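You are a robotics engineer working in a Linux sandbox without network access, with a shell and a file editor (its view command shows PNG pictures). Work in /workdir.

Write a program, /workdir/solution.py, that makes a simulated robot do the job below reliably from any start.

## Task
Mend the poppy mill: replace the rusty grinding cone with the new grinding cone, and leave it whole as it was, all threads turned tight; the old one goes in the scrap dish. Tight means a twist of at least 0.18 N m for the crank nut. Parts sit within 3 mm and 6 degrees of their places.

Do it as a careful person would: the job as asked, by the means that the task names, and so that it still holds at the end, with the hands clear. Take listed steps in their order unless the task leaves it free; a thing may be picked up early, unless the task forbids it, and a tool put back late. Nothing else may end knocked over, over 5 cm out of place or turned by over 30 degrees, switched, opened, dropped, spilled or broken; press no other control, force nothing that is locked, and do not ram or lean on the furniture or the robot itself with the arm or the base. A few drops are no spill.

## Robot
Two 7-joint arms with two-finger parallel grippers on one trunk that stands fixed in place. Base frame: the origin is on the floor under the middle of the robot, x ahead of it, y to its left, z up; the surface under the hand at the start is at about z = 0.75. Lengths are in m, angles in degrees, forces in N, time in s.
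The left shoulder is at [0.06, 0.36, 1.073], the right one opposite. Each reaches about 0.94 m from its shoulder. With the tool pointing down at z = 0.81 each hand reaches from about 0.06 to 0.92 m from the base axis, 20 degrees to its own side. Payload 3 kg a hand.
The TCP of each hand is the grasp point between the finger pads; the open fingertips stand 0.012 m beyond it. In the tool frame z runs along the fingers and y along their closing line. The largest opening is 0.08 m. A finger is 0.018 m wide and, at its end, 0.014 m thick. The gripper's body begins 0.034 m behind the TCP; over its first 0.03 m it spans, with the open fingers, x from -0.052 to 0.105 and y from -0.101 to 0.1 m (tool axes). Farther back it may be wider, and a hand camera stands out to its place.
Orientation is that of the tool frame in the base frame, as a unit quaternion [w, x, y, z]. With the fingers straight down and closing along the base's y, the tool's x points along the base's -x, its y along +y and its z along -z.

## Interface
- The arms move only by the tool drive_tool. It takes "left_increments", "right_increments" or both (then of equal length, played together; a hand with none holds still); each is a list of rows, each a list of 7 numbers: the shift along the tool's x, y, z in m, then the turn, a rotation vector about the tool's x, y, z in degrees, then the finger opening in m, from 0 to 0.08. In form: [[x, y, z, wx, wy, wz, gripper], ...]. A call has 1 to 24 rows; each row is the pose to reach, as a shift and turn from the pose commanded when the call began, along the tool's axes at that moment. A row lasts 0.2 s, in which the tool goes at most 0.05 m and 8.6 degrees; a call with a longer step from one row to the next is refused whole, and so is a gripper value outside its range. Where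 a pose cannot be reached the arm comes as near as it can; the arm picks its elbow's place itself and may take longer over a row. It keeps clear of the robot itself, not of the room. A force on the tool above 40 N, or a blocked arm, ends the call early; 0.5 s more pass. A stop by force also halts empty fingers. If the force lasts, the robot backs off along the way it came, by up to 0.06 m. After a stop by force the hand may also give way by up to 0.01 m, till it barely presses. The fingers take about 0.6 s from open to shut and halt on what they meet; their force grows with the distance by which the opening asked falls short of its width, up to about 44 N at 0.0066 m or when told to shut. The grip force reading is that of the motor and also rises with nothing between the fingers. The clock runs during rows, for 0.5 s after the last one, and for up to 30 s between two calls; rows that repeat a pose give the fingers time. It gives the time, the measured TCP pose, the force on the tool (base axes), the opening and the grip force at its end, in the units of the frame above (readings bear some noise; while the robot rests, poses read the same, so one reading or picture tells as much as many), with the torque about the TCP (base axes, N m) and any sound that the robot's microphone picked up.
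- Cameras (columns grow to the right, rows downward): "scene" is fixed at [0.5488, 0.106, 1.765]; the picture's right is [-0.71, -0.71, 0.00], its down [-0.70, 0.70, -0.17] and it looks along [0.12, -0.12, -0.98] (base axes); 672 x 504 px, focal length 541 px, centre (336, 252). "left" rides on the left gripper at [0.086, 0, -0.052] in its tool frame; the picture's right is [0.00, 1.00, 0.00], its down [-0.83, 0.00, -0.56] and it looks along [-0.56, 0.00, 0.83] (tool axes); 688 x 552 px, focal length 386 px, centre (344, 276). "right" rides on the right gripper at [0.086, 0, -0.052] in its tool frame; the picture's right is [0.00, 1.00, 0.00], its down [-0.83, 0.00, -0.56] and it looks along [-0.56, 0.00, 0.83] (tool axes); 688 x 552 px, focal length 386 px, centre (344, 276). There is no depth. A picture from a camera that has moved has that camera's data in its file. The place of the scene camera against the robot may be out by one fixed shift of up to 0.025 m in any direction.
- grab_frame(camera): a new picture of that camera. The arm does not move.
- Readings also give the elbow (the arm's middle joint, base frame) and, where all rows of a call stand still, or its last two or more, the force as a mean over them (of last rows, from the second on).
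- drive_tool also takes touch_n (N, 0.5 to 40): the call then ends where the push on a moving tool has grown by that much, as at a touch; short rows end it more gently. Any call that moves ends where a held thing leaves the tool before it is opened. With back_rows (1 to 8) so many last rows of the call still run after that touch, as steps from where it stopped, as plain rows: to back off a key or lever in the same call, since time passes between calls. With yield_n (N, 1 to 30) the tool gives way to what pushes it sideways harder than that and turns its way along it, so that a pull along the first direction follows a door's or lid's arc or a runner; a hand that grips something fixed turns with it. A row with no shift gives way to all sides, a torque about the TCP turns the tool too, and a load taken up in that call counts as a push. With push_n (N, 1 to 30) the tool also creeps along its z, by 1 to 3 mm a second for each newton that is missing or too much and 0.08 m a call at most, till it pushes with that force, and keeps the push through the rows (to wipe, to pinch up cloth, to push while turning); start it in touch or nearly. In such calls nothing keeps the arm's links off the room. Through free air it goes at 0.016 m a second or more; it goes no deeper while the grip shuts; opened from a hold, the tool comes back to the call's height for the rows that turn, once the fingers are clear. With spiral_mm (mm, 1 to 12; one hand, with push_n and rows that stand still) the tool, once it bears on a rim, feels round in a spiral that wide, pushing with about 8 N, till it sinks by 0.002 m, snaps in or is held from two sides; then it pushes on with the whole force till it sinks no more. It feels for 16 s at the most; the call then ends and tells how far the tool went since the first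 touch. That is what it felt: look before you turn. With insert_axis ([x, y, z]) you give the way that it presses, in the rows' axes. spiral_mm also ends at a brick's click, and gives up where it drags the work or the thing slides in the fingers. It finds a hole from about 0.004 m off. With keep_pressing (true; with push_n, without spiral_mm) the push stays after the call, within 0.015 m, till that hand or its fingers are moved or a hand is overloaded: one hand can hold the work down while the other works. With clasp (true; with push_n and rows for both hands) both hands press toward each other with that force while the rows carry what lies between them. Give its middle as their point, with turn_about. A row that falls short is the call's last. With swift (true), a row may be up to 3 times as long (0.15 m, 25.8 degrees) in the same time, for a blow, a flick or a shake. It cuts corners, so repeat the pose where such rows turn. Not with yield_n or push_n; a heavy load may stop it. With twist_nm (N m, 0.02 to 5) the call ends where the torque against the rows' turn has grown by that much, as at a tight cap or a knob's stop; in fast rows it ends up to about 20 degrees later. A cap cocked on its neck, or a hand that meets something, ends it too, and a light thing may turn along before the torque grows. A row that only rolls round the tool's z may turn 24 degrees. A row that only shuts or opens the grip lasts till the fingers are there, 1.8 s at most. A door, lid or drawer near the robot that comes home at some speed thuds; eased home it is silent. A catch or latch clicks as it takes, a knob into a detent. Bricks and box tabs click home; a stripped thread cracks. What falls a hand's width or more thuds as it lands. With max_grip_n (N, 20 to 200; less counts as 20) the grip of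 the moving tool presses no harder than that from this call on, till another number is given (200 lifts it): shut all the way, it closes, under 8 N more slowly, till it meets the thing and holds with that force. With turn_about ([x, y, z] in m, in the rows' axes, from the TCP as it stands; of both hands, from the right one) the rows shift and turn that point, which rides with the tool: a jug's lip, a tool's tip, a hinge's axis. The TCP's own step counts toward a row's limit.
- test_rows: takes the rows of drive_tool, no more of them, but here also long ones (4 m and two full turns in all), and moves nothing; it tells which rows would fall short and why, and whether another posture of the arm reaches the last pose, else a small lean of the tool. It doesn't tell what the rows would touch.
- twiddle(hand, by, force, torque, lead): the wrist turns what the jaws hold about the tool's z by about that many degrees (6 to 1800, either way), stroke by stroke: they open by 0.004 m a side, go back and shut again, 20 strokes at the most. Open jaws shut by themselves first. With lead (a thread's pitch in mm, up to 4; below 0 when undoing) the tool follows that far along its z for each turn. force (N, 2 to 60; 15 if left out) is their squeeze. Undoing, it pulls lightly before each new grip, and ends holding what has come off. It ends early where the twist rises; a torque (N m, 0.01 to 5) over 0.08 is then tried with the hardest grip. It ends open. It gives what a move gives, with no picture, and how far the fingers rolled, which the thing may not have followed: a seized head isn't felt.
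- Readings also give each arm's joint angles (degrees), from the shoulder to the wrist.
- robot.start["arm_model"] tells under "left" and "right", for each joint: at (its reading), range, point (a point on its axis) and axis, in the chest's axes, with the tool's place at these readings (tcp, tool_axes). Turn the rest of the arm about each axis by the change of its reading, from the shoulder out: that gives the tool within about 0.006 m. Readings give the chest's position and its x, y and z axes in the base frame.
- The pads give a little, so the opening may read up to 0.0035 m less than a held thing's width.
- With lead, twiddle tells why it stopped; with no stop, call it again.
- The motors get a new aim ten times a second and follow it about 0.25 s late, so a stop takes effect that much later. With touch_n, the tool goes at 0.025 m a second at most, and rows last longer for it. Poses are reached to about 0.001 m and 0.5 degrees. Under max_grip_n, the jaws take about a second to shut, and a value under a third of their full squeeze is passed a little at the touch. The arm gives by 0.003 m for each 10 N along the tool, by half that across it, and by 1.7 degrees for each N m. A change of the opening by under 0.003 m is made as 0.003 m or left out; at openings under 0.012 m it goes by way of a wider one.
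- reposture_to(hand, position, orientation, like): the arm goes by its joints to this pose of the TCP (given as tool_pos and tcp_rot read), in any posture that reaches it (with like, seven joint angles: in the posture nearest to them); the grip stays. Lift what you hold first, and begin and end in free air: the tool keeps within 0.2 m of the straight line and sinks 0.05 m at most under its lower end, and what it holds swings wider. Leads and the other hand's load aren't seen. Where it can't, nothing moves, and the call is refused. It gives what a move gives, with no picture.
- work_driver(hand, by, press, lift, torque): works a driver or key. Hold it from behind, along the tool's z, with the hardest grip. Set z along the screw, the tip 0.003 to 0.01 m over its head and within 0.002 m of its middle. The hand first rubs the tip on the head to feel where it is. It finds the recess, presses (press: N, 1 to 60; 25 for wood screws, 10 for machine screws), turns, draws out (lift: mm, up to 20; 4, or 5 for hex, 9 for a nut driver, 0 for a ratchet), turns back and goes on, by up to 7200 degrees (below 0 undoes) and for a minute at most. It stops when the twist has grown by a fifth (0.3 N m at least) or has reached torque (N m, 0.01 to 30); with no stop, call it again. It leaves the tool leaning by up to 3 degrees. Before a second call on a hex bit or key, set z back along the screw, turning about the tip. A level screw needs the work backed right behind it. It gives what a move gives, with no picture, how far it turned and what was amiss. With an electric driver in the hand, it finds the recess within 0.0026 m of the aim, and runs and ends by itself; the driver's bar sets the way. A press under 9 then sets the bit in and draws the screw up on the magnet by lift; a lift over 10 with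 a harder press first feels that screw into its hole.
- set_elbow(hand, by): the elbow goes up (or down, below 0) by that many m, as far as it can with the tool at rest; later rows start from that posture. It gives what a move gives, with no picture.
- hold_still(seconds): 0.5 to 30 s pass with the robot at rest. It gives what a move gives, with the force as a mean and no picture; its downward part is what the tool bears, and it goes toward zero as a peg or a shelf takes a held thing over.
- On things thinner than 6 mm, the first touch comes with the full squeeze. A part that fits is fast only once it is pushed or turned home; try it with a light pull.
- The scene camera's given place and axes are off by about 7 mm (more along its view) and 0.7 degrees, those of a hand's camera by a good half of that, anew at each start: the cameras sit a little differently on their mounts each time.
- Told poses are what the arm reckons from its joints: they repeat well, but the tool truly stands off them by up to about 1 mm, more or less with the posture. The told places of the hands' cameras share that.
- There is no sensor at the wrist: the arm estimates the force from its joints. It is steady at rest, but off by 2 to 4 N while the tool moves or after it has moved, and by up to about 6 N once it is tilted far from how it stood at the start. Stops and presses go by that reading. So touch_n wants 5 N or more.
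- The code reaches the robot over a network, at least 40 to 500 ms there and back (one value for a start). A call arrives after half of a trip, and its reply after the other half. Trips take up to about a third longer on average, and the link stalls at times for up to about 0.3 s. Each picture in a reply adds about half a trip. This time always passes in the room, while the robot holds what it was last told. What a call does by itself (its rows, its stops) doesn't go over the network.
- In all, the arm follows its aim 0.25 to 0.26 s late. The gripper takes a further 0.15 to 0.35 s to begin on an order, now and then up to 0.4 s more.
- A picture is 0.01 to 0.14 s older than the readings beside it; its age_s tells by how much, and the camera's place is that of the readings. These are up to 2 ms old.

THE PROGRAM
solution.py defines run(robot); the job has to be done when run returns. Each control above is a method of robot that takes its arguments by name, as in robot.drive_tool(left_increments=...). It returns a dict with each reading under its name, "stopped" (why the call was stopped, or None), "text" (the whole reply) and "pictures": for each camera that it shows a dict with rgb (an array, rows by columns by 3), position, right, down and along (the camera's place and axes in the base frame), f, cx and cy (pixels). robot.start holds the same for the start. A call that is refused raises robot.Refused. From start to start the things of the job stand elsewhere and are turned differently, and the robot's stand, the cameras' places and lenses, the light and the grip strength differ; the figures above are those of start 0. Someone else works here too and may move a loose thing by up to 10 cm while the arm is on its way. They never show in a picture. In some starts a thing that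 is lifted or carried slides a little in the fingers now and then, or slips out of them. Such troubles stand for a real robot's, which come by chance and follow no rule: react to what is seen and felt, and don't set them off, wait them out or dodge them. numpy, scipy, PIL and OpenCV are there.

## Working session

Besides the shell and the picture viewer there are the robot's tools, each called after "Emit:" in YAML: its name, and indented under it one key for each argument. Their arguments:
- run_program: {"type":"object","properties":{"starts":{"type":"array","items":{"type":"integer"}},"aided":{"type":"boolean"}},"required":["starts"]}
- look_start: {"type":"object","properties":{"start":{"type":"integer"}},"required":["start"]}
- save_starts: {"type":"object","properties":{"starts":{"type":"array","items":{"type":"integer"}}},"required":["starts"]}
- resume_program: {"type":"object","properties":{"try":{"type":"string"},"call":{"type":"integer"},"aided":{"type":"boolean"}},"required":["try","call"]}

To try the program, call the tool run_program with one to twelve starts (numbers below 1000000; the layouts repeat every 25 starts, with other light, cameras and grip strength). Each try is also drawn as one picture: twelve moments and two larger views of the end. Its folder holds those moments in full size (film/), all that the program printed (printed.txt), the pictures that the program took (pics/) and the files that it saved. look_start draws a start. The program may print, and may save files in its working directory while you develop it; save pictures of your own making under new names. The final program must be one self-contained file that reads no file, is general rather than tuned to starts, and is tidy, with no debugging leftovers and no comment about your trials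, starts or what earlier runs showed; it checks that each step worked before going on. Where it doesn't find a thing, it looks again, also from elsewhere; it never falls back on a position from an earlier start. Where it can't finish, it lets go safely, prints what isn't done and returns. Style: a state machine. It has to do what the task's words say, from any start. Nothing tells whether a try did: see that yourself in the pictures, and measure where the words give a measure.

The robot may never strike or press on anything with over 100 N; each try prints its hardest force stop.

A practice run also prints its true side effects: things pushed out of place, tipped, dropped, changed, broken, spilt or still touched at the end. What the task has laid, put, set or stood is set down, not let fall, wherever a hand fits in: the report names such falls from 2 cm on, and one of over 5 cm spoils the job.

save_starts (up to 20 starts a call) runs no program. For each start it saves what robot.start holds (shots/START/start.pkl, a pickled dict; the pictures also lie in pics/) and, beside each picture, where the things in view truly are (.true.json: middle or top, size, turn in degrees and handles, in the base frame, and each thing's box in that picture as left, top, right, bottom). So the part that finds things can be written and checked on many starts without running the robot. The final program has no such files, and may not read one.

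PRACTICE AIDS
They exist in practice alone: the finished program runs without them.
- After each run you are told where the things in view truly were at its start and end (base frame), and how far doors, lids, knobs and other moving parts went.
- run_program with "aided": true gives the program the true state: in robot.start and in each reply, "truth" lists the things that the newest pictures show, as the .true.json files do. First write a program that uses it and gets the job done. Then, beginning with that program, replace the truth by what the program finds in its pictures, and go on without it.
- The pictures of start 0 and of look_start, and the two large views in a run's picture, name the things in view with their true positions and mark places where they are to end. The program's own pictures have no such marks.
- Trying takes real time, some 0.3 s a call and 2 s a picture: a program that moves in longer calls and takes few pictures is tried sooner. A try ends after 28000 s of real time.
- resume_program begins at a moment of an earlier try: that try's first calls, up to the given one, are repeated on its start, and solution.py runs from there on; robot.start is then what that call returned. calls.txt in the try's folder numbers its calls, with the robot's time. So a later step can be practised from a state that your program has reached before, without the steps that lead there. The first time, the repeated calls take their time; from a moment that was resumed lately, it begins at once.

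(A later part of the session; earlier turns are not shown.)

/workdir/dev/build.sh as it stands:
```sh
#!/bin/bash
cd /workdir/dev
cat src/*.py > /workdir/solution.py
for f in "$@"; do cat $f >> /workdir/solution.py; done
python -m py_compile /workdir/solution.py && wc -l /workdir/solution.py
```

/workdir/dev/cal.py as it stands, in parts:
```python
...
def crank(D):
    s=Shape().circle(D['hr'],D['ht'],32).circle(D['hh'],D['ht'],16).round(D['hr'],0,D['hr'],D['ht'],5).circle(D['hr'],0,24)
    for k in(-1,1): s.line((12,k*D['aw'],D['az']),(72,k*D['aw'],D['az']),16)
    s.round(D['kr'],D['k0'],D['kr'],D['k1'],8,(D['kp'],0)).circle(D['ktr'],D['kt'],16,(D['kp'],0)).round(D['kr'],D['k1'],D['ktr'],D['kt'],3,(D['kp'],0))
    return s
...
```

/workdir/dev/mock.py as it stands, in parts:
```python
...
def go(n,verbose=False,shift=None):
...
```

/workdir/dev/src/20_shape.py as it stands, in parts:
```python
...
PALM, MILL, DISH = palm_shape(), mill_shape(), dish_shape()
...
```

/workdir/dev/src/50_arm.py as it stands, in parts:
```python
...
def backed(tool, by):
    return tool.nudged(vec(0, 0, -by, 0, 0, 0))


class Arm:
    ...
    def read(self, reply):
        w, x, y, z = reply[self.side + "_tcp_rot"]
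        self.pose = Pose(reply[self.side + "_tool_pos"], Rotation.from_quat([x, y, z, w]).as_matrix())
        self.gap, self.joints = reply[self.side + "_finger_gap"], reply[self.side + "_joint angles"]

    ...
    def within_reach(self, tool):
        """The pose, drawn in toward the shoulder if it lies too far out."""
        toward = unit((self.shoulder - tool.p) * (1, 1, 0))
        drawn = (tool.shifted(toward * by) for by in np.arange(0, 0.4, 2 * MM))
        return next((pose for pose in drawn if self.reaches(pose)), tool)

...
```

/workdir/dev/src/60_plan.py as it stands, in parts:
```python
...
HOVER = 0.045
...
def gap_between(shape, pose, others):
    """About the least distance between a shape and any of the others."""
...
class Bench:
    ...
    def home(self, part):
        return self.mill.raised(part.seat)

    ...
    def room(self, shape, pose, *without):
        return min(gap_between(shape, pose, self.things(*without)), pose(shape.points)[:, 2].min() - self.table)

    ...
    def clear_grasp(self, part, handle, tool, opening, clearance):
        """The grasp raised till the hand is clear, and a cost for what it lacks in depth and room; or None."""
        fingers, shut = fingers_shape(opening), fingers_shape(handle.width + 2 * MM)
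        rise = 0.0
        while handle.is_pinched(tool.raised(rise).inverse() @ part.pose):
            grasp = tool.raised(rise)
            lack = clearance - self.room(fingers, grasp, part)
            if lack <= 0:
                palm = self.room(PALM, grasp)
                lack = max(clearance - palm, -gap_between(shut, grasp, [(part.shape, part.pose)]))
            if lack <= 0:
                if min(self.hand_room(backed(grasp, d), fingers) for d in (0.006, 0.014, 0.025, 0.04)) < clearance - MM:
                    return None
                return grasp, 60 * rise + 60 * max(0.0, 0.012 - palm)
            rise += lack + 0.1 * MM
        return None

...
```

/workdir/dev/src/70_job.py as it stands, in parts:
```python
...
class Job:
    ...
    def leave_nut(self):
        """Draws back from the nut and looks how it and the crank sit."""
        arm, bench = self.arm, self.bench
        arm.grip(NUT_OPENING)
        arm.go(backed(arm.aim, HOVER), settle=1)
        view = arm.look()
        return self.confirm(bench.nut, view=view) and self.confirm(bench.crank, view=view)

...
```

```bash
cd /workdir; cat dev/src/30_view.py dev/src/40_find.py
```

```text
# ---------------------------------------------------------------- pictures

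def sample(image, uv):
    """Bilinear look-up at pixel places of shape (rows, columns, 2); zero outside the picture."""
    uv = uv.astype(np.float32, copy=False)
    if not uv.size:
        return np.zeros(uv.shape[:2] + image.shape[2:], np.float32)
    return np.concatenate([cv2.remap(image, uv[i:i + 30000], None, cv2.INTER_LINEAR) for i in range(0, len(uv), 30000)])


def told_camera(picture):
    u, _, v = np.linalg.svd(np.c_[picture["right"], picture["down"], picture["along"]])
    return Pose(picture["position"], u @ v)


class View:
    """One picture with its camera; that of a hand also knows where the tool and its fingers stood."""

    def __init__(self, picture, camera, tool=None, gap=0.0):
        self.rgb = np.asarray(picture["rgb"], np.float32)
        self.smooth = cv2.GaussianBlur(self.rgb, (0, 0), 0.7)
        self.white = np.percentile(self.rgb[::4, ::4], 95)
        self.camera, self.tool, self.gap = camera, tool, gap
        self.f = float(picture["f"])
        self.centre = vec(picture["cx"] - 0.5, picture["cy"] - 0.5)
        self.size = vec(self.rgb.shape[1], self.rgb.shape[0])
        self.free = np.ones(self.rgb.shape[:2], np.float32)
        self.bare, self.fields = self, {}

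    def masked(self):
        """The same view with the fingers blanked out; it keeps this one as bare."""
        view = copy.copy(self)
        view.bare, view.free, view.fields = self, self.free.copy(), {}
        for a, b in finger_boxes(self.gap):
            corners = self.project(self.tool(grid(*zip(a, b)) * MM))
            cv2.fillConvexPoly(view.free, cv2.convexHull(np.round(corners).astype(np.int32)), 0)
        return view

    def project(self, points, camera=None):
        camera = camera or self.camera
        q = (points - camera.p) @ camera.R
        return self.centre + self.f * q[..., :2] / np.maximum(q[..., 2:], 1e-3)

    def ground(self, uv, z):
        """Where the rays of these pixels meet the level plane at height z."""
        xy = (np.asarray(uv, float) - self.centre) / self.f
        rays = np.concatenate([xy, np.ones(xy.shape[:-1] + (1,))], axis=-1) @ self.camera.R.T
        return self.camera.p + rays * (z - self.camera.p[2]) / rays[..., 2:]

    def pixel(self, point):
        """The width that a pixel covers at that point."""
        return float(np.linalg.norm(point - self.camera.p)) / self.f

    def sees(self, points, others=()):
        uv = self.project(points)
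        seen = ((uv > 3) & (uv < self.size - 4)).all(axis=1) & (sample(self.free, uv[None])[0] > 0.9)
        for shape, pose in others:
            back = pose.inverse()
            seen &= ~shape.hides(back(points), back(self.camera.p))
        return seen

    def edges(self, shape, pose):
        """The shape's outline from here: points in its own frame, their pixels, pixel normals and weights."""
        points, tangents, weights = shape.outline(pose.inverse()(self.camera.p))
        uv = self.project(pose(points))
        along = self.project(pose(points + 0.1 * MM * tangents)) - uv
        along /= np.maximum(np.linalg.norm(along, axis=1, keepdims=True), 1e-9)
        return points, uv, np.c_[-along[:, 1], along[:, 0]], weights

    def field(self, blur):
        """Edge direction at each pixel as cosine and sine of twice its angle, fading where the edge is faint."""
        if 0 not in self.fields:
            image = np.log(cv2.GaussianBlur(self.rgb, (0, 0), 1.0) + 40)
            gx, gy = (cv2.Sobel(image, -1, *d, scale=0.125) for d in ((1, 0), (0, 1)))
            xx, yy, xy = (gx * gx).mean(axis=2), (gy * gy).mean(axis=2), (gx * gy).mean(axis=2)
            self.fields[0] = np.dstack([xx - yy, 2 * xy]) * (self.free / (xx + yy + 0.012 ** 2))[..., None]
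        if blur not in self.fields:
            self.fields[blur] = cv2.GaussianBlur(self.fields[0], (0, 0), blur)
        return self.fields[blur]

    def agreement(self, uv, normals, blur=0):
        """From -1 to 1 for each place: how well the picture shows an edge with that normal there."""
        field = sample(self.field(blur), uv)
        x, y = normals.astype(np.float32).T
        return field[..., 0] * (x * x - y * y) + field[..., 1] * (2 * x * y)

    def edge_offsets(self, uv, normals, reach):
        """Distance along each normal to the likeliest edge within reach, and how clear that edge is."""
        steps = np.arange(-reach - 1, reach + 1.01, 0.5)
        line = uv[:, None] + steps[None, :, None] * normals[:, None]
        side = np.c_[-normals[:, 1], normals[:, 0]][:, None]
        profile = sum(sample(self.smooth, line + k * side) for k in (-1.2, 0, 1.2)) / 3
        slope = np.linalg.norm(profile[:, 2:] - profile[:, :-2], axis=2)
        contrast = (slope / (profile[:, 1:-1].mean(axis=2) + 40))[:, 1:-1]
        middle = slope[:, 1:-1]
        clear = ((middle >= slope[:, :-2]) & (middle > slope[:, 2:])) * contrast / (contrast + 0.06)
        rows = np.arange(len(uv))
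        best = (clear * np.exp(-0.5 * (steps[2:-2] / (0.8 * reach)) ** 2)).argmax(axis=1)
        a, b, c = (slope[rows, best + k] for k in range(3))
        fraction = np.clip(0.5 * (a - c) / np.minimum(a - 2 * b + c, -1e-6), -0.5, 0.5)
        return steps[2:-2][best] + 0.5 * fraction, clear[rows, best] ** 2

    def colour(self, points, others=()):
        """The median colour at those of the points that are in sight, or None."""
        points = points[self.sees(points, others)]
        return np.median(sample(self.smooth, self.project(points)[None])[0], axis=0) if len(points) else None


def sweep(view, shape, pose, shifts, blur=0):
    """How well the shape's edges agree with the picture, for each shift of its pose."""
    points, _, normals, weights = view.edges(shape, pose)
    q = ((pose(points) - view.camera.p) @ view.camera.R).astype(np.float32)
    moves = (shifts @ view.camera.R).astype(np.float32)
    scale = np.float32(view.f) / np.maximum(q[:, 2] + moves[:, 2:], np.float32(1e-3))
    uv = np.dstack([(q[:, k] + moves[:, k:k + 1]) * scale + np.float32(view.centre[k]) for k in (0, 1)])
    return view.agreement(uv, normals, blur) @ (weights / max(weights.sum(), 1)).astype(np.float32)


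def support(views, shape, pose, others=()):
    """From 0 to 1: how much of the shape's outline the pictures show at this pose."""
    found = total = 0.0
    for view in views:
        points, uv, normals, weights = view.edges(shape, pose)
        seen = view.sees(pose(points), others)
        near = uv[None] + vec(-0.8, 0, 0.8)[:, None, None] * normals[None]
        found += np.clip(view.agreement(near, normals).max(axis=0), -0.3, 0.8) / 0.8 @ (weights * seen)
        total += max(weights @ seen, 0.6 * weights.sum())
    return found / max(total, 1e-9)


def adjust(poses, spreads, sightings, reaches):
    """Moves the poses till the pictures' edges fit; spreads tell how far each may be off (m, degrees).

    sightings(poses) lists what is seen as (view, camera, shape, pose, things in the way).
    """
    spreads = np.concatenate(spreads)
    free = np.flatnonzero(spreads)
    x = np.zeros(len(spreads))

    def moved(x):
        return [pose.nudged((x * spreads)[6 * i:6 * i + 6]) for i, pose in enumerate(poses)]

    for reach in reaches:
        probes = [sightings(moved(x + 0.01 * np.eye(len(x))[k])) for k in free]
        hessian, gradient = np.eye(len(free)), -x[free]
        for i, (view, camera, shape, pose, others) in enumerate(sightings(moved(x))):
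            view.camera = camera
            edges = view.edges(shape, pose)
            seen = view.sees(pose(edges[0]), others)
            if not seen.any():
                continue
            points, uv, normals, weights = (a[seen] for a in edges)
            offsets, clear = view.edge_offsets(uv, normals, reach)
            weights = 2 * weights * clear / (1 + (offsets / (0.4 * reach)) ** 2) ** 2
            slopes = np.array([((view.project(probe[i][3](points), probe[i][1]) - uv) * normals).sum(axis=1) / 0.01
                               for probe in probes])
            hessian += (slopes * weights) @ slopes.T
            gradient += (slopes * weights) @ offsets
        x[free] += np.linalg.solve(hessian, gradient)
    return moved(x)


def spread(level, height, tilt, yaw):
    return vec(level * MM, level * MM, height * MM, tilt, tilt, yaw)


def refine(views, shape, pose, spreads, others=(), reaches=(5, 4, 3, 2, 2), pivot=None):
    """The pose that fits the views best; it moves along and about the axes of the pivot."""
    pivot = pivot or Pose(pose.p)
    rest = pivot.inverse() @ pose
    return adjust([pivot], [spreads], lambda moved: [(v, v.camera, shape, moved[0] @ rest, others) for v in views],
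                  reaches)[0] @ rest


def hunt(view, shape, poses, radius, keep, coarse=2.0):
    """The best of the given poses, each shifted over the level within radius: a list of (score, pose)."""
    found = []
    for pose in poses:
        step = coarse * view.pixel(pose.p)
        tiles = int(np.ceil(radius / (45 * step)))
        half = radius / tiles
        shifts = grid(ticks(half, step), ticks(half, step), [0])
        for middle in grid(*2 * [np.linspace(half - radius, radius - half, tiles)], [0]):
            uv = view.project(pose.p + middle)
            if (uv < -130).any() or (uv > view.size + 130).any():
                continue
            scores = sweep(view, shape, pose.shifted(middle), shifts, coarse / 2 if coarse > 1.2 else 0)
            for _ in range(min(keep, 3)):
                best = scores.argmax()
                found.append((float(scores[best]), pose.shifted(middle + shifts[best])))
                scores[np.abs(shifts - shifts[best]).max(axis=1) < 4.5 * step] = -1
    return distinct(found, shape, keep, 4 * coarse * view.pixel(poses[0].p))


def distinct(found, shape, keep, apart):
    """The best finds that don't repeat each other."""
    kept, probe = [], shape.points[::max(1, len(shape.points) // 16)]
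    for score, pose in sorted(found, key=lambda find: -find[0]):
        if all(np.linalg.norm(pose(probe) - other(probe), axis=1).max() > apart for _, other in kept):
            kept.append((score, pose))
            if len(kept) == keep:
                break
    return kept


# ---------------------------------------------------------------- finding things

def calibrate_eye(view):
    """The true place of a hand's camera in the tool's frame, from where it shows the finger pads."""
    pads, told = pad_edges(view.gap), view.camera
    shifts = grid(ticks(12 * MM, 0.6 * MM), ticks(12 * MM, 0.6 * MM), ticks(16 * MM, 1.6 * MM)) @ told.R.T
    shift = shifts[sweep(view, pads, view.tool, shifts, 1.2).argmax()]
    camera = adjust([told.shifted(-shift)], [spread(4, 4, 0.1, 0.4)],
                    lambda moved: [(view, moved[0], pads, view.tool, ())], (5, 4, 3, 2))[0]
    view.camera = camera
    return view.tool.inverse() @ camera, support([view], pads, view.tool)


def blobs(view, mask, z, width, least=0.15):
    """Places of the workspace at height z where the mask fills a patch about that wide, the fullest first."""
    size = width / view.pixel(view.ground(view.centre, z))
    full = cv2.GaussianBlur(mask.astype(np.float32), (0, 0), size / 3)
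    rows, columns = np.nonzero((full >= cv2.dilate(full, np.ones((int(size), int(size))))) & (full > least))
    order = np.argsort(-full[rows, columns])
    return [place for place in view.ground(np.c_[columns, rows][order], z) if in_workspace(place)][:8]


def fit_mill(view, guess, radius):
    """The whole mill near a guess: its pose, with x toward the crank's knob, and how well that fits."""
    rim = Shape().circle(57.9, 104.9, 48).circle(54.9, 104.9, 48, weight=0.5)
    pose = hunt(view, rim, [guess], radius, 1, 1.5)[0][1]
    pose = refine([view], rim, pose, spread(5, 10, 0, 0))
    shifts = grid(*2 * [ticks(2 * view.pixel(pose.p), view.pixel(pose.p))], [0])
    scores = {yaw: sum(sweep(view, shape, pose.turned(yaw).raised(z * MM), shifts, 1.0).max()
                       for shape, z in ((MILL, 0), (BRIDGE, 105), (CRANK, 114))) for yaw in range(0, 360, 3)}
    pose = pose.turned(max(scores, key=scores.get))
    pose = adjust([pose], [spread(5, 10, 0, 3)], lambda moved: whole_mill(view, view.camera, moved[0]), (4, 3, 2))[0]
    return pose, np.mean([support([view], *seen[2:]) for seen in whole_mill(view, view.camera, pose)])


def whole_mill(view, camera, mill):
    stack = [(MILL, mill), (BRIDGE, mill.raised(105 * MM)), (CRANK, mill.raised(114 * MM)), (NUT, mill.raised(128 * MM))]
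    return [(view, camera, shape, pose, stack[i + 1:]) for i, (shape, pose) in enumerate(stack)]


def find_mill(view, z):
    red, green, blue = view.smooth.transpose(2, 0, 1)
    places = blobs(view, (blue > 1.5 * red + 4) & (blue > 1.15 * green), z + 0.095, 0.11)
    fits = [fit_mill(view, Pose(place).at_height(z), 0.035) for place in places]
    return max(fits, key=lambda fit: fit[1], default=(None, 0.0))


def measure_mill(views, eye, mill):
    """The hand's camera and the mill, fitted together to views from several sides."""
    def sightings(poses):
        seen = [(view.bare, view.tool @ poses[0], pad_edges(view.gap), view.tool, ()) for view in views]
        return seen + [sight for view in views for sight in whole_mill(view, view.tool @ poses[0], poses[1])[:2]]

    shifts = grid(ticks(7 * MM, 0.7 * MM), ticks(7 * MM, 0.7 * MM), ticks(4 * MM, MM))
    scores = sum(sweep(view, *sight[2:4], shifts, 1.0) for view in views for sight in whole_mill(view, view.camera, mill))
    mill = mill.shifted(shifts[scores.argmax()])
    return adjust([eye, mill], [spread(1.5, 1.5, 0.1, 0.3), spread(3, 3, 0, 2)], sightings, (4, 3, 3, 2, 2))


def follow_mill(view, mill, others):
    """The mill near where it stood, behind those other things: its pose and how well that fits."""
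    shifts = grid(ticks(7 * MM, 0.5 * MM), ticks(7 * MM, 0.5 * MM), [0])
    pushed = mill.shifted(shifts[sweep(view, MILL, mill, shifts, 1.0).argmax()])
    poses = [refine([view], MILL, pose, spread(1, 0.2, 0, 0.5), others, (3, 3, 2)) for pose in (mill, pushed)]
    fits = [(pose, support([view], MILL, pose, others)) for pose in poses]
    return fits[1] if fits[1][1] > fits[0][1] + 0.08 else fits[0]


def calibrate_scene(view, seen, mill):
    """The true place of the scene camera, which shows the mill as if it stood at seen."""
    camera = mill @ seen.inverse() @ view.camera
    return adjust([camera], [spread(4, 4, 0.2, 0.5)], lambda moved: whole_mill(view, moved[0], mill), (3, 2, 2))[0]


def find_board(view, mill):
    pose = hunt(view, BOARD, [mill.turned(yaw) for yaw in ticks(3, 1)], 0.08, 1, 1.5)[0][1]
    return refine([view], BOARD, pose, spread(4, 0, 0, 1), reaches=(4, 3, 2))


def find_dish(view, z):
    pale = view.smooth.min(axis=2)
    white = (pale > 0.7 * view.smooth.max(axis=2)) & (pale > 0.8 * np.percentile(pale, 98))
    fits = [fit_dish(view, Pose(place).at_height(z), 0.03) for place in blobs(view, white, z + 0.01, 0.1)]
    return max(fits, key=lambda fit: fit[1], default=(None, 0.0))


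def fit_dish(view, guess, radius, others=()):
    fits = []
    for _, pose in hunt(view, DISH, [guess.turned(yaw) for yaw in range(-45, 45, 6)], radius, 3, 3.0):
        pose = refine([view], DISH, pose, spread(6, 4, 0, 4), others, (7, 5, 4, 3, 2))
        floor = view.colour(pose(grid(ticks(0.036, 0.012), ticks(0.036, 0.012), [0.004])), others)
        if floor is not None and floor.min() > max(0.55 * floor.max(), 90):
            fits.append((pose, support([view], DISH, pose, others)))
    return max(fits, key=lambda fit: fit[1], default=(None, 0.0))


def in_workspace(place):
    return 0.3 < place[0] < 1.0 and abs(place[1]) < 0.7
```

```bash
cd /workdir; cat dev/src/65_recognise.py dev/src/68_search.py; cat dev/hook.py; cat dev/mock.py
```

```text
# ---------------------------------------------------------------- recognising the parts

SURE, CERTAIN = 0.55, 0.74


def has_colour(part, views, pose, others):
    """Whether the part shows its colour at this pose in one of the views, or is hidden in all."""
    colours = [(view.colour(pose(part.core), others), view.white) for view in views if part.colour]
    verdicts = [part.colour(*(colour + 4) / white) for colour, white in colours if colour is not None]
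    return any(verdicts) or not verdicts


def judge(part, views, pose, others):
    return support(views, part.shape, pose, others) - 0.25 * (not has_colour(part, views, pose, others))


def recognise(bench, part, views, guess, radius):
    """The part near a guess of its pose: (how well it fits, pose)."""
    others, found = bench.things(part), []
    guesses = [guess.turned(yaw) for yaw in (ticks(9, 1.5) if part.period else [0])]
    spreads = spread(3, 3, 2.5, 3) if guess.tilt > 3 else spread(4, 0.7, 0.7, 4)
    spreads[5] *= bool(part.period)
    for pose in [guess] + [pose for _, pose in hunt(views[-1], part.shape, guesses, radius, 3)]:
        pose = refine(views, part.shape, pose, spreads, others, pivot=Pose(pose(part.middle), pose.R))
        found.append((judge(part, views, pose, others), pose))
    return max(found, key=lambda find: find[0])


def recognise_on_spindle(bench, part, views):
    """The part at whatever height and turn it sits on the spindle: (how well it fits, pose)."""
    others, home, found = bench.things(part), bench.home(part), []
    heights = grid([0], [0], np.arange(-2 * MM, SPINDLE_TIP - part.seat + 2 * MM, 0.7 * MM))
    for yaw in np.arange(-part.period / 2, part.period / 2, 2) if part.period else [0]:
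        scores = sum(sweep(view, part.shape, home.turned(yaw), heights, 1.0) for view in views)
        found.append((scores.max(), home.turned(yaw).shifted(heights[scores.argmax()])))
    spreads = spread(0.5, 2, 1.5, 2 * bool(part.period))
    poses = [refine(views, part.shape, pose, spreads, others, (3, 2, 2))
             for pose in [home] + [pose for _, pose in distinct(found, part.shape, 3, 2 * MM)]]
    return max(((judge(part, views, pose, others), pose) for pose in poses), key=lambda find: find[0])


def measure_hold(view, part, handle, hold):
    """How the part sits in the fingers, where it last sat as hold: (how well it fits, hold)."""
    view, fingers = view.bare, [(fingers_shape(handle.width + 1.5 * MM), view.tool)]
    pinched = handle.middle - handle.short * hold.R[2]
    hold = hold.shifted(-hold(pinched) * (0, 1, 0))
    slides = grid(ticks(0.014, 0.5 * MM), [0], np.arange(-0.008, 0.016, 0.5 * MM))
    found = []
    for pitch in ticks(32, 4):
        swung = Pose(R=turn((0, pitch, 0))) @ hold
        scores = sweep(view, part.shape, view.tool @ swung, slides @ view.tool.R.T, 1.0)
        scores -= 0.001 * abs(pitch) + 3 * np.abs(slides[:, 0])
        found.append((scores.max(), swung.shifted(slides[scores.argmax()])))
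    fits = []
    for _, guess in [(0, hold), found[len(found) // 2]] + distinct(found, part.shape, 3, 2 * MM):
        spreads = vec(1.5 * MM, 0.5 * MM, 0.3 * MM if guess is hold else MM, 0.4, 0.4, 1.5 * bool(part.period))
        pose = refine([view], part.shape, view.tool @ guess, spreads, fingers, (5, 3, 2, 2), view.tool)
        new, quality = view.tool.inverse() @ pose, support([view], part.shape, pose, fingers)
        change = 0.006 * min(angle_between(new.axis, hold.axis), 12) + 6 * np.linalg.norm(new(pinched) - hold(pinched))
        fits.append((quality - change, quality, new))
    return max(fits, key=lambda fit: fit[0])[1:]


# ---------------------------------------------------------------- searching for a part that is lost

class Terrain:
    """The heights of what a part can come to rest on, around a place."""

    CELL, HALF = 2 * MM, 0.26

    def __init__(self, things, table, place):
        self.corner = place[:2] - self.HALF
        n = len(ticks(self.HALF, self.CELL))
        floor = grid(ticks(self.HALF, self.CELL), ticks(self.HALF, self.CELL), [table]) + place * (1, 1, 0)
        heights = np.zeros(len(floor))
        for shape, pose in things:
            corners, back = pose(shape.points), pose.inverse()
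            near = ((floor > corners.min(axis=0) - 0.012) & (floor < corners.max(axis=0) + 0.012))[:, :2].all(axis=1)
            if near.any():
                tops = 0.3 * shape.last_hit(back(floor[near]), back(floor[near] + 0.3 * UP))
                heights[near] = np.maximum(heights[near], tops)
        self.heights = (table + heights).reshape(n, n).T.astype(np.float32)

    def landings(self, points, places):
        """The places, each at the height at which points that are shifted there touch down."""
        cells = ((points[:, :2] - self.corner) / self.CELL).astype(np.float32) + (places[:, None, :2] / self.CELL).astype(np.float32)
        return np.c_[places[:, :2], (sample(self.heights, cells) - points[:, 2].astype(np.float32)).max(axis=1)]


class Changes:
    """Where the scene shows other edges than it did at the start."""

    def __init__(self, before, after):
        first, last = (np.log(cv2.GaussianBlur(view.rgb, (0, 0), 1.2) + 20) for view in (before, after))
        self.view = after
        self.mask = (np.hypot(*np.gradient(last - first, axis=(0, 1))).max(axis=2) > 0.045).astype(np.uint8)

    def covered(self, things):
        mask = np.zeros_like(self.mask)
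        for shape, pose in things:
            outline = cv2.convexHull(np.round(self.view.project(pose(shape.points))).astype(np.int32))
            cv2.polylines(cv2.fillConvexPoly(mask, outline, 1), [outline], True, 1, 9)
        return mask

    def places(self, z, width, known):
        """Places at height z with a change about that wide, other than at the known things."""
        return blobs(self.view, self.mask > self.covered(known), z, width, 0.12)

    def share(self, shape, pose, unknowable):
        """The share of a shape's outline that may be new in the scene."""
        mask = cv2.dilate(self.mask | self.covered(unknowable), np.ones((3, 3), np.uint8))
        uv = self.view.edges(shape, pose)[1]
        return 1 - sample(1 - mask.astype(np.float32), uv[None]).mean()


def ways_to_lie(part, askew):
    """Turns in which the part lies on the flat, or else at any slant; its middle is at the origin."""
    if part.period:
        rolls = np.arange(0, part.period, 30 if askew else 90) - 90
        pitches = ticks(48, 12) if askew else ticks(6, 6)
        turns = [about_z(yaw) @ turn((0, pitch, 0)) @ turn((roll, 0, 0))
                 for yaw in range(0, part.period, 8 if askew else 4) for pitch in pitches for roll in rolls]
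    else:
        turns = [about_z(yaw) @ turn((0, tilt, 0)) for tilt in (range(0, 181, 15) if askew else (0, 42, 90, 107, 180))
                 for yaw in np.linspace(0, 360, 1 + int(26 * np.sin(np.radians(tilt))), endpoint=False)]
    return [Pose(-R @ part.middle, R) for R in turns]


def colour_map(view, part):
    """From 0 to 1 for each pixel: how much of its neighbourhood has the part's colour."""
    shown = part.colour(*(view.smooth.transpose(2, 0, 1) + 4) / view.white) if part.colour else view.free
    return cv2.GaussianBlur(shown.astype(np.float32), (0, 0), 7)


def spot(bench, part, views, place, radius, askew):
    """The likeliest poses of the part with its middle within radius of a place: a list of (how well it fits, pose)."""
    others = bench.things(part)
    grounds = [[thing for thing in others if thing[0] not in (CRANK, BRIDGE)]]
    if any(span(pose.p, place) < radius + 0.14 for shape, pose in others if shape in (CRANK, BRIDGE)):
        grounds.append(others)
    coarse = 6 if askew and part.period else 4
    step = coarse * views[0].pixel(place)
    places = grid(ticks(radius, step), ticks(radius, step), [0])
    places = places[np.linalg.norm(places, axis=1) <= radius] + place
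    maps, core, found = [colour_map(view, part) for view in views], part.core.mean(axis=0), []
    for terrain in (Terrain(things, bench.table, place) for things in grounds):
        tries = []
        for way in ways_to_lie(part, askew):
            landings = terrain.landings(way(part.shape.points[::3]), places)
            scores = 0.3 * sum(sample(shown, view.project(landings + way(core))[None])[0] for view, shown in zip(views, maps))
            likely = np.flatnonzero(scores > scores.max() - 0.15 * len(views))
            middle = landings[likely[len(likely) // 2]]
            tries.append((way.shifted(middle), landings[likely] - middle, scores[likely]))
        for view in views:
            tries = [(pose, shifts, scores + sweep(view, part.shape, pose, shifts, coarse / 2)) for pose, shifts, scores in tries]
            tries = sorted(tries, key=lambda item: -item[2].max())[:max(150, len(tries) // 4)]
        found += [(scores.max(), pose.shifted(shifts[scores.argmax()])) for pose, shifts, scores in tries]
    fits = [settle(bench, part, views, pose) for _, pose in distinct(found, part.shape, 14, 6 * MM)]
    return [polish(bench, part, views, fit) for fit in distinct(fits, part.shape, 3, 6 * MM)]


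def settle(bench, part, views, pose):
    """The pose fitted to the views, and how well; it counts against it to float or to sink into things."""
    others = bench.things(part)
    pose = refine(views, part.shape, pose, spread(4, 4, 6, 6), others, (8, 6, 4, 3, 2, 2), Pose(pose(part.middle)))
    unlikely = np.clip(30 * (abs(bench.room(part.shape, pose, part)) - 2 * MM), 0, 0.12)
    return judge(part, views, pose, others) - unlikely, pose


def polish(bench, part, views, fit):
    """The fit, or a better one that a nudge leads to."""
    sizes = vec(5 * MM, 5 * MM, 4 * MM, 18, *((7, 5) if part.period else (18, 0)))
    nudges = [sign * nudge for nudge in np.diag(sizes) for sign in (1, -1) if nudge.any()]
    nudges += [vec(0, 0, 4 * MM, 180, 0, 0)] * (part.shape is NUT)
    centre = Pose(part.core.mean(axis=0))
    for _ in range(4):
        poses = [(fit[1] @ centre).nudged(nudge) @ centre.inverse() for nudge in nudges]
        best = max((settle(bench, part, views, pose) for pose in poses), key=lambda other: other[0])
        if best[0] < fit[0] + 0.015:
            break
        fit = best
    return fit


def likely_places(bench, part, changes):
    """Where to look for a lost part, as (place, radius): near where it was, at changes of the scene, then all over."""
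    mill, last = bench.mill.p, part.last_seen(part.middle)
    width, radius = (0.10, 0.055) if part.period else (0.04, 0.035)
    known = bench.loose() + [(MILL, bench.mill)]
    ranked = [(span(place, last), place, radius) for place in changes.places(mill[2], width, known + bench.first_seen)]
    ranked += [(span(mill, last) - 0.03, mill, 0.09), (0.08, last, 0.06)]
    ranked += [(0.3 + span(place, last), place, radius) for place in changes.places(mill[2], width, [])]
    ranked += [(1 + span(place, last), place, 0.1) for place in grid([-0.28, -0.14, 0, 0.14], ticks(0.28, 0.14), [0]) + mill]
    searched = []
    for _, place, radius in sorted(ranked, key=lambda item: item[0]):
        if all(span(place, other) + radius > wide + 0.02 for other, wide in searched):
            searched.append((place, radius))
    return searched


# ================================================================ DEV HOOK
import pickle as _pk, time as _tm, traceback as _tb
np.set_printoptions(precision=1, suppress=True, linewidth=250)
_LOG = open('log.txt', 'w'); _S = dict(n=0, clock=0.0, truth={}, fresh={}, looks=[], job=None)
_NAMES = {'crank nut': 'crank nut', 'crank': 'mill crank', 'bearing bridge': 'bearing bridge', 'rusty grinding cone': 'rusty grinding cone', 'new grinding cone': 'grinding cone'}
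_CENTRE = {'crank nut': (0, 0, 8), 'crank': (41.4, 0, 21), 'bearing bridge': (0, 0, 4.5), 'rusty grinding cone': (0, 0, 22), 'new grinding cone': (0, 0, 22)}
def _log(*a): print(f"[{_S['n']} {_S['clock']:.0f}]", *a, file=_LOG, flush=True)
def _p(pose): return 'None' if pose is None else f"{pose.p*1e3} y{pose.yaw:.1f} t{pose.tilt:.1f}"
def _err(part, pose):
    t = _S['fresh'].get(_NAMES[part.name])
    if t is None: return 'no truth'
    s = f"true {np.array(t['centre'])*1e3} y{t['yaw']} t{t['tilt']}"
    return s if pose is None else f"ERR {(pose(vec(*_CENTRE[part.name])*MM)-t['centre'])*1e3} " + s
def _short(t): return t.replace('the force on the tool changed by as much as was asked','TOUCH').replace('; the commanded pose is now the measured one','').replace('stopped in ','').replace(' (left hand)','').replace(' (right hand)','').split('; the commanded pose now')[0][:110]
class _Robot:
    def __init__(s, r): s._r = r; s.start = r.start; s.Refused = r.Refused; s._see(r.start)
    def _see(s, o):
        if o.get('truth') and o.get('pictures'):
            _S['fresh'] = {t['name']: t for t in o['truth']}; _S['truth'].update(_S['fresh'])
    def __getattr__(s, name):
        def call(**kw):
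            try: o = getattr(s._r, name)(**kw)
            except s.Refused as e:
                _S['n'] += 1; _log('REFUSED', name, str(e)[:300]); raise
            _S['n'] += 1; _S['clock'] = o.get('clock', _S['clock']); s._see(o); _S['last'] = o
            if name == 'grab_frame':
                pic = {k: v for k, v in o['pictures'][kw['camera']].items() if k != 'rgb'}; job = _S['job']; b = job.bench
                _S['looks'].append(dict(n=_S['n'], cam=kw['camera'], pic=pic, truth=o.get('truth'), gaps={a.side: a.gap for a in job.arms}, mounts={a.side: (a.mount.p, a.mount.R) for a in job.arms}, state=_S.get('state'),
                    part=job.part and job.part.name, poses={k: (v.p, v.R) for k, v in [('mill', b.mill), ('board', b.board), ('dish', b.dish), ('scene', job.scene_camera), ('hold', job.arm.hold)] + [(a.side, a.eye) for a in job.arms] + [(p.name, p.pose) for p in b.parts] if v}))
            if name == 'reposture_to': _log('   REPOSTURE', o[kw['hand'] + '_joint angles'], _short(o['stopped'] or ''))
            if name == 'twiddle':
                h = kw['hand']; _log(f"   TW {kw} -> {np.array(o[h+'_tool_pos'])*1e3} f{np.array(o[h+'_contact_force'])} gap{o[h+'_finger_gap']*1e3:.1f} gf{o[h+'_grasp_force']} q7 {o[h+'_joint angles'][-1]}", [l[:150] for l in o['text'].split('\n') if not l.startswith(('left_', 'right_', 'chest', 'clock', 'stops so')) and 'joints allow' not in l])
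            if name == 'drive_tool':
                h = 'left' if 'left_increments' in kw else 'right'; rows = kw[h + '_increments']
                extra = [l[:130] for l in o['text'].split('\n') if not l.startswith(('left_', 'right_', 'chest', 'clock', 'stopped', 'stops so')) and 'joints allow' not in l]
                _log(f"   {h[0]} {len(rows)}r {np.array(rows[-1][:3])*1e3} {np.array(rows[-1][3:6])} g{rows[-1][6]*1e3:.0f} { {k: v for k, v in kw.items() if 'incr' not in k} or ''} -> {np.array(o[h+'_tool_pos'])*1e3} f{np.array(o[h+'_contact_force'])} tz{o[h+'_wrist_torque'][2]} gap{o[h+'_finger_gap']*1e3:.1f} gf{o[h+'_grasp_force']} q {[round(q) for q in o[h+'_joint angles']]}", _short(o['stopped'] or ''), extra or '')
            return o
        return call
def _wrap_state(name):
    f = getattr(Job, name)
    def g(self, *a, **k):
        _S['state'] = name; _log('STATE', name, self.part and self.part.name, *[x * 1e3 if isinstance(x, np.ndarray) else _tb.format_exc() for x in a if isinstance(x, (np.ndarray, Exception))]); return f(self, *a, **k)
    setattr(Job, name, g)
for _n in 'survey measure take_stock unscrew screw straighten make_room pick lift park scrap fit after_slip back_off search search_at seek_mill seek_dish inspect give_up'.split():
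    if hasattr(Job, _n): _wrap_state(_n)
def _spy(name, show):
    f = globals()[name]
    def g(*a, **k):
        t = _tm.process_time(); r = f(*a, **k); _log(' ', name, show(r, *a), f'({_tm.process_time()-t:.1f}s)'); return r
    globals()[name] = g
def _col(part, v, pose): 
    c = v.colour(pose(part.core)); return None if c is None else (c + 4) / np.percentile(v.rgb[::4, ::4], 95) * 100
_spy('recognise', lambda r, b, part, views, *a: f"{part.name} q{r[0]:.2f} {_p(r[1])} {_err(part, r[1])} col{_col(part, views[-1], r[1])}")
_spy('recognise_on_spindle', lambda r, b, part, views: f"{part.name} q{r[0]:.2f} {_p(r[1])} {_err(part, r[1])} col{_col(part, views[-1], r[1])}")
_spy('measure_hold', lambda r, v, part, handle, hold: f"{part.name} q{r[0]:.2f} was {hold.p*1e3} now {r[1].p*1e3} t{(FLIP@r[1]).tilt:.1f} {_p(v.tool@r[1])} {_err(part, v.tool@r[1])}")
_spy('spot', lambda r, b, part, v, place, rad, askew: f"{part.name} askew={askew} " + ' | '.join(f"q{q:.2f} {_p(p)}" for q, p in sorted(r, key=lambda f: -f[0])[:2]) + ' ' + _err(part, max(r, key=lambda f: f[0])[1]))
_spy('measure_mill', lambda r, views, eye, mill: f"{_p(r[1])} was {_p(mill)} eye moved {(r[0].p-eye.p)*1e3} true {_S['truth'].get('poppy mill', {}).get('centre')}")
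_spy('fit_mill', lambda r, *a: f"q{r[1]:.2f} {_p(r[0])}")
_spy('find_board', lambda r, *a: _p(r))
_spy('fit_dish', lambda r, *a: f"q{r[1]:.2f} {_p(r[0])} true {_S['fresh'].get('scrap dish', {}).get('centre')}")
_spy('likely_places', lambda r, b, part, ch: ' '.join(f"{p[:2]*1e3}r{q*1e3:.0f}" for p, q in r[:6]) + f' last {part.last_seen.p*1e3} ' + _err(part, None))
_plan = Bench.plan_grasp
def _pl(self, part, arms, *a):
    r = _plan(self, part, arms, *a)
    _log('  plan', part.name, r and f"{r[0].side} h{part.handles.index(r[1])} lean{lean_of(r[2]):.0f} askew{angle_between(-r[2].axis, part.pose.axis):.0f} open+{(r[3]-r[1].width)*1e3:.0f} at {r[2].inverse()(part.pose(r[1].middle))*1e3}"); return r
Bench.plan_grasp = _pl
_lower = Job.lower
def _lo(self, tool): _log('  lower', f"lean{lean_of(tool):.0f}", _p(tool @ self.arm.hold)); return _lower(self, tool)
Job.lower = _lo
_mishap = Job.mishap
def _mis(self, what): _log('MISHAP', what); return _mishap(self, what)
Job.mishap = _mis
_spy('follow_mill', lambda r, v, m, o: f"q{r[1]:.2f} {_p(r[0])} was {_p(m)} true {_S['fresh'].get('poppy mill', {}).get('centre')}")
def run(robot):
    r = _Robot(robot)
    try:
        _S['job'] = job = Job(r); job.run()
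        for p in job.bench.parts: _log('END', p.name, _p(p.pose))
    except Exception:
        _log(_tb.format_exc()); print('CRASH', _tb.format_exc()[-120:])
    finally:
        _pk.dump(_S['looks'], open('looks.pkl', 'wb')); print(f"calls {_S['n']} clock {_S['clock']:.0f}")
import prod; from prod import *
class Refused(Exception): pass
class Mock:
    Refused=Refused
    def __init__(s,n):
        s.start=pickle.load(open(f'../shots/{n}/start.pkl','rb')); s.T=shot_truth(n); s.o=dict(s.start); s.clock=0; s.calls=0
        s.pose={h:tool_of(s.start,h) for h in('left','right')}; s.gap={'left':.08,'right':.08}; s.turns=0; s.job=None; s.pics=0; s.notes=[]; s.jump=[0,0,(-15,18,70,-170)[n%4]]
    def reply(s,stopped=None):
        for h,p in s.pose.items():
            q=Rotation.from_matrix(p.R).as_quat(); s.o[h+'_tcp_rot']=[q[3],*q[:3]]; s.o[h+'_tool_pos']=p.p; s.o[h+'_finger_gap']=s.gap[h]
            arm=[a for a in s.job.arms if a.side==h][0]; s.o[h+'_joint angles']=[0]*6+[arm.wrist(p)]; s.o[h+'_wrist_torque']=[0,0,max(0,-s.turns*360*.02+.15)]
        s.o['stopped']=stopped; s.o['text']=''; s.calls+=1; return s.o
    def grab_frame(s,camera):
        s.pics+=1; s.clock+=.3; pic=dict(s.start['pictures'][camera])
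        if camera!='scene':
            c=s.pose[camera]@tool_of(s.start,camera).inverse()@told_camera(pic); pic.update(position=c.p,right=c.R[:,0],down=c.R[:,1],along=c.R[:,2])
        return dict(pictures={camera:pic})
    def drive_tool(s,**kw):
        h='left' if 'left_increments' in kw else 'right'; rows=np.array(kw[h+'_increments']); arm=[a for a in s.job.arms if a.side==h][0]; b=s.job.bench
        assert len(rows)<=24,len(rows); prev=np.zeros(7); p0=s.pose[h]; stop=None
        for r in rows:
            a=np.linalg.norm(turn_of(turn(prev[3:6]).T@turn(r[3:6]))); roll=np.abs(r[[0,1,3,4]]).max()<1e-9
            assert np.linalg.norm(r[:3]-prev[:3])<=.05 and a<=(24 if roll else 8.6),(r,prev,a)
            s.pose[h]=p=p0.nudged(r); s.clock+=.2 if 'touch_n' not in kw else max(.2,np.linalg.norm(r[:3]-prev[:3])/.025)
            j=backed(p,HAND_LENGTH).p-arm.shoulder; al=j@p.axis; st=np.hypot(np.linalg.norm(j-al*p.axis)-WRIST_OFFSET,al)
            if st>.7135 or not -209<arm.wrist(p)<119: s.notes.append(f'REACH {h} {p.p*1e3} {st:.4f} {arm.wrist(p):.0f}')
            part=s.job.part or b.nut; s.gap[h]=r[6] if r[6]>0 else (arm.handle if arm.part else part.handles[0]).width
            prev=r
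        s.clock+=.8; return s.reply(stop)
    def twiddle(s,hand,by,force,torque,lead):
        d=max(min(by/360,2.5),-2.5); t=s.turns; s.turns=min(max(t-d,0),6.5); s.pose[hand]=s.pose[hand].raised((s.turns-t)*1.25e-3); s.clock+=60
        off=s.turns>=6.5 and by<0; s.gap[hand]=.0255 if off else .035; o=s.reply(); o[hand+'_grasp_force']=30 if off else 0
        o['text']='rose to the torque' if s.turns==0 else ''; return o
    def reposture_to(s,**k): return s.reply()
def go(n,verbose=False,shift=None):
    r=Mock(n); T=r.T; mill=Pose((*T['crank nut']['centre'][:2],.762),about_z(-90)) if 'crank nut' in T else Pose((*T['poppy mill']['centre'][:2],.762),about_z(-90))
    cone=Pose(vec(*T['grinding cone']['centre'])-UP*.022) if 'grinding cone' in T else Pose(mill.p+vec(-.1,-.15,0)); dish=mill.shifted(vec(-.055,.205,0))
    if shift is not None: cone=cone.shifted(shift[0]); dish=dish.shifted(shift[1])
    prod.calibrate_eye=lambda v:(Pose((.086,0,-.052)),1); prod.find_mill=prod.fit_mill=lambda *a:(mill,1); prod.measure_mill=lambda v,e,m:(e,mill); prod.calibrate_scene=lambda v,*a:v.camera
    prod.find_board=lambda *a:mill.shifted(vec(.03,0,0)); prod.find_dish=prod.fit_dish=lambda *a:(dish,1); prod.hunt=lambda *a:[(1,cone)]; prod.judge=lambda *a:1
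    prod.recognise=lambda b,p,v,g,*a:(1,g); prod.recognise_on_spindle=lambda b,p,v:(1,p.pose.turned(r.jump.pop()) if p is b.crank and job.threaded and r.jump else p.pose); prod.measure_hold=lambda v,p,hd,h:(1,h); prod.has_colour=lambda *a:True; prod.follow_mill=lambda v,m,o:(m,1); prod.refine=lambda v,s,p,*a:p; prod.sweep=lambda v,s,p,sh,*a:-np.linalg.norm(sh,axis=1)
    r.job=job=Job(r); log=[]
    for name in('pick','park','scrap','fit','unscrew','screw','lower','straighten'):
        def w(name=name,f=getattr(job,name)):
            def g(*a):
                t=time.time(); x=f(*a); log.append(f"{name}:{job.part.name[:7]}:{job.arm.side[0]}@{np.round(job.arm.aim.p*1e3).astype(int)}y{(job.arm.aim@FLIP).yaw:.0f}l{lean_of(job.arm.aim):.0f}({time.time()-t:.1f})"); return x
            return g
        if name!='scrap' and name!='park': setattr(job,name,w())
    import traceback; gu=job.give_up; job.give_up=lambda e:(traceback.print_exc(),gu(e))
    t=time.time(); job.run(); print(n,mill.p[:2],cone.p[:2],f'calls {r.calls} pics {r.pics} clock {r.clock:.0f} cpu {time.time()-t:.0f}',len(log),r.notes[:2])
    if verbose: print(*log,sep='\n')
if __name__=='__main__':
    for n in map(int,sys.argv[1:]): go(n,len(sys.argv)<4)
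```

```bash
cd /workdir; python - <<'E'
import re
p='dev/src/60_plan.py'; s=open(p).read()
s=s.replace("""                palm = self.room(PALM, grasp)
                lack = max(clearance - palm, -gap_between(shut, grasp, [(part.shape, part.pose)]))
""","""                lack = max(clearance - self.room(PALM, grasp), -gap_between(shut, grasp, [(part.shape, part.pose)]))
""").replace("60 * max(0.0, 0.012 - palm)","60 * max(0.0, 0.012 - self.room(PALM, grasp, part))")
open(p,'w').write(s)
p='dev/src/70_job.py'; s=open(p).read()
s=s.replace("""        arm.go(backed(arm.aim, HOVER), settle=1)
        crank.pose = bench.home(crank)""","""        arm.go(arm.within_reach(backed(arm.aim, HOVER)), settle=1)
        crank.pose = bench.home(crank)""")
open(p,'w').write(s)
E
cd dev; ./build.sh; python mock.py 1 2>&1 | tail -40
```

```text
1889 /workdir/solution.py
The crank has turned away from its place.
The mill is mended and the rusty cone lies in the scrap dish.
1 [ 0.77 -0.08] [ 0.69 -0.25] calls 144 pics 41 clock 728 cpu 13 19 []
unscrew:crank n:r@[765 -80 912]y-58l0(0.0)
lower:crank n:r@[575 -80 805]y29l0(0.0)
pick:crank:r@[765 -80 890]y90l0(0.3)
lower:crank:r@[ 555 -199  805]y90l0(0.0)
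pick:bearing:r@[765 -80 878]y90l0(0.2)
lower:bearing:r@[535 -20 803]y45l0(0.0)
pick:rusty g:r@[765 -80 869]y30l0(6.9)
lower:rusty g:r@[700 118 854]y30l0(0.0)
pick:new gri:r@[ 695 -246  801]y30l0(0.6)
fit:new gri:r@[765 -80 914]y40l0(0.2)
pick:bearing:r@[535 -20 763]y45l0(0.3)
fit:bearing:r@[765 -80 925]y90l0(0.2)
pick:crank:r@[ 555 -199  764]y90l0(0.3)
fit:crank:r@[765 -80 935]y90l0(0.2)
pick:crank n:r@[575 -80 764]y60l0(0.5)
fit:crank n:r@[765 -80 957]y53l0(0.2)
screw:crank n:r@[765 -80 949]y53l0(0.0)
straighten:crank:r@[ 765 -162  953]y90l0(0.1)
screw:crank n:r@[765 -80 949]y22l0(0.1)
```

```bash
cd /workdir/dev; ./build.sh hook.py
```

```text
1973 /workdir/solution.py
```

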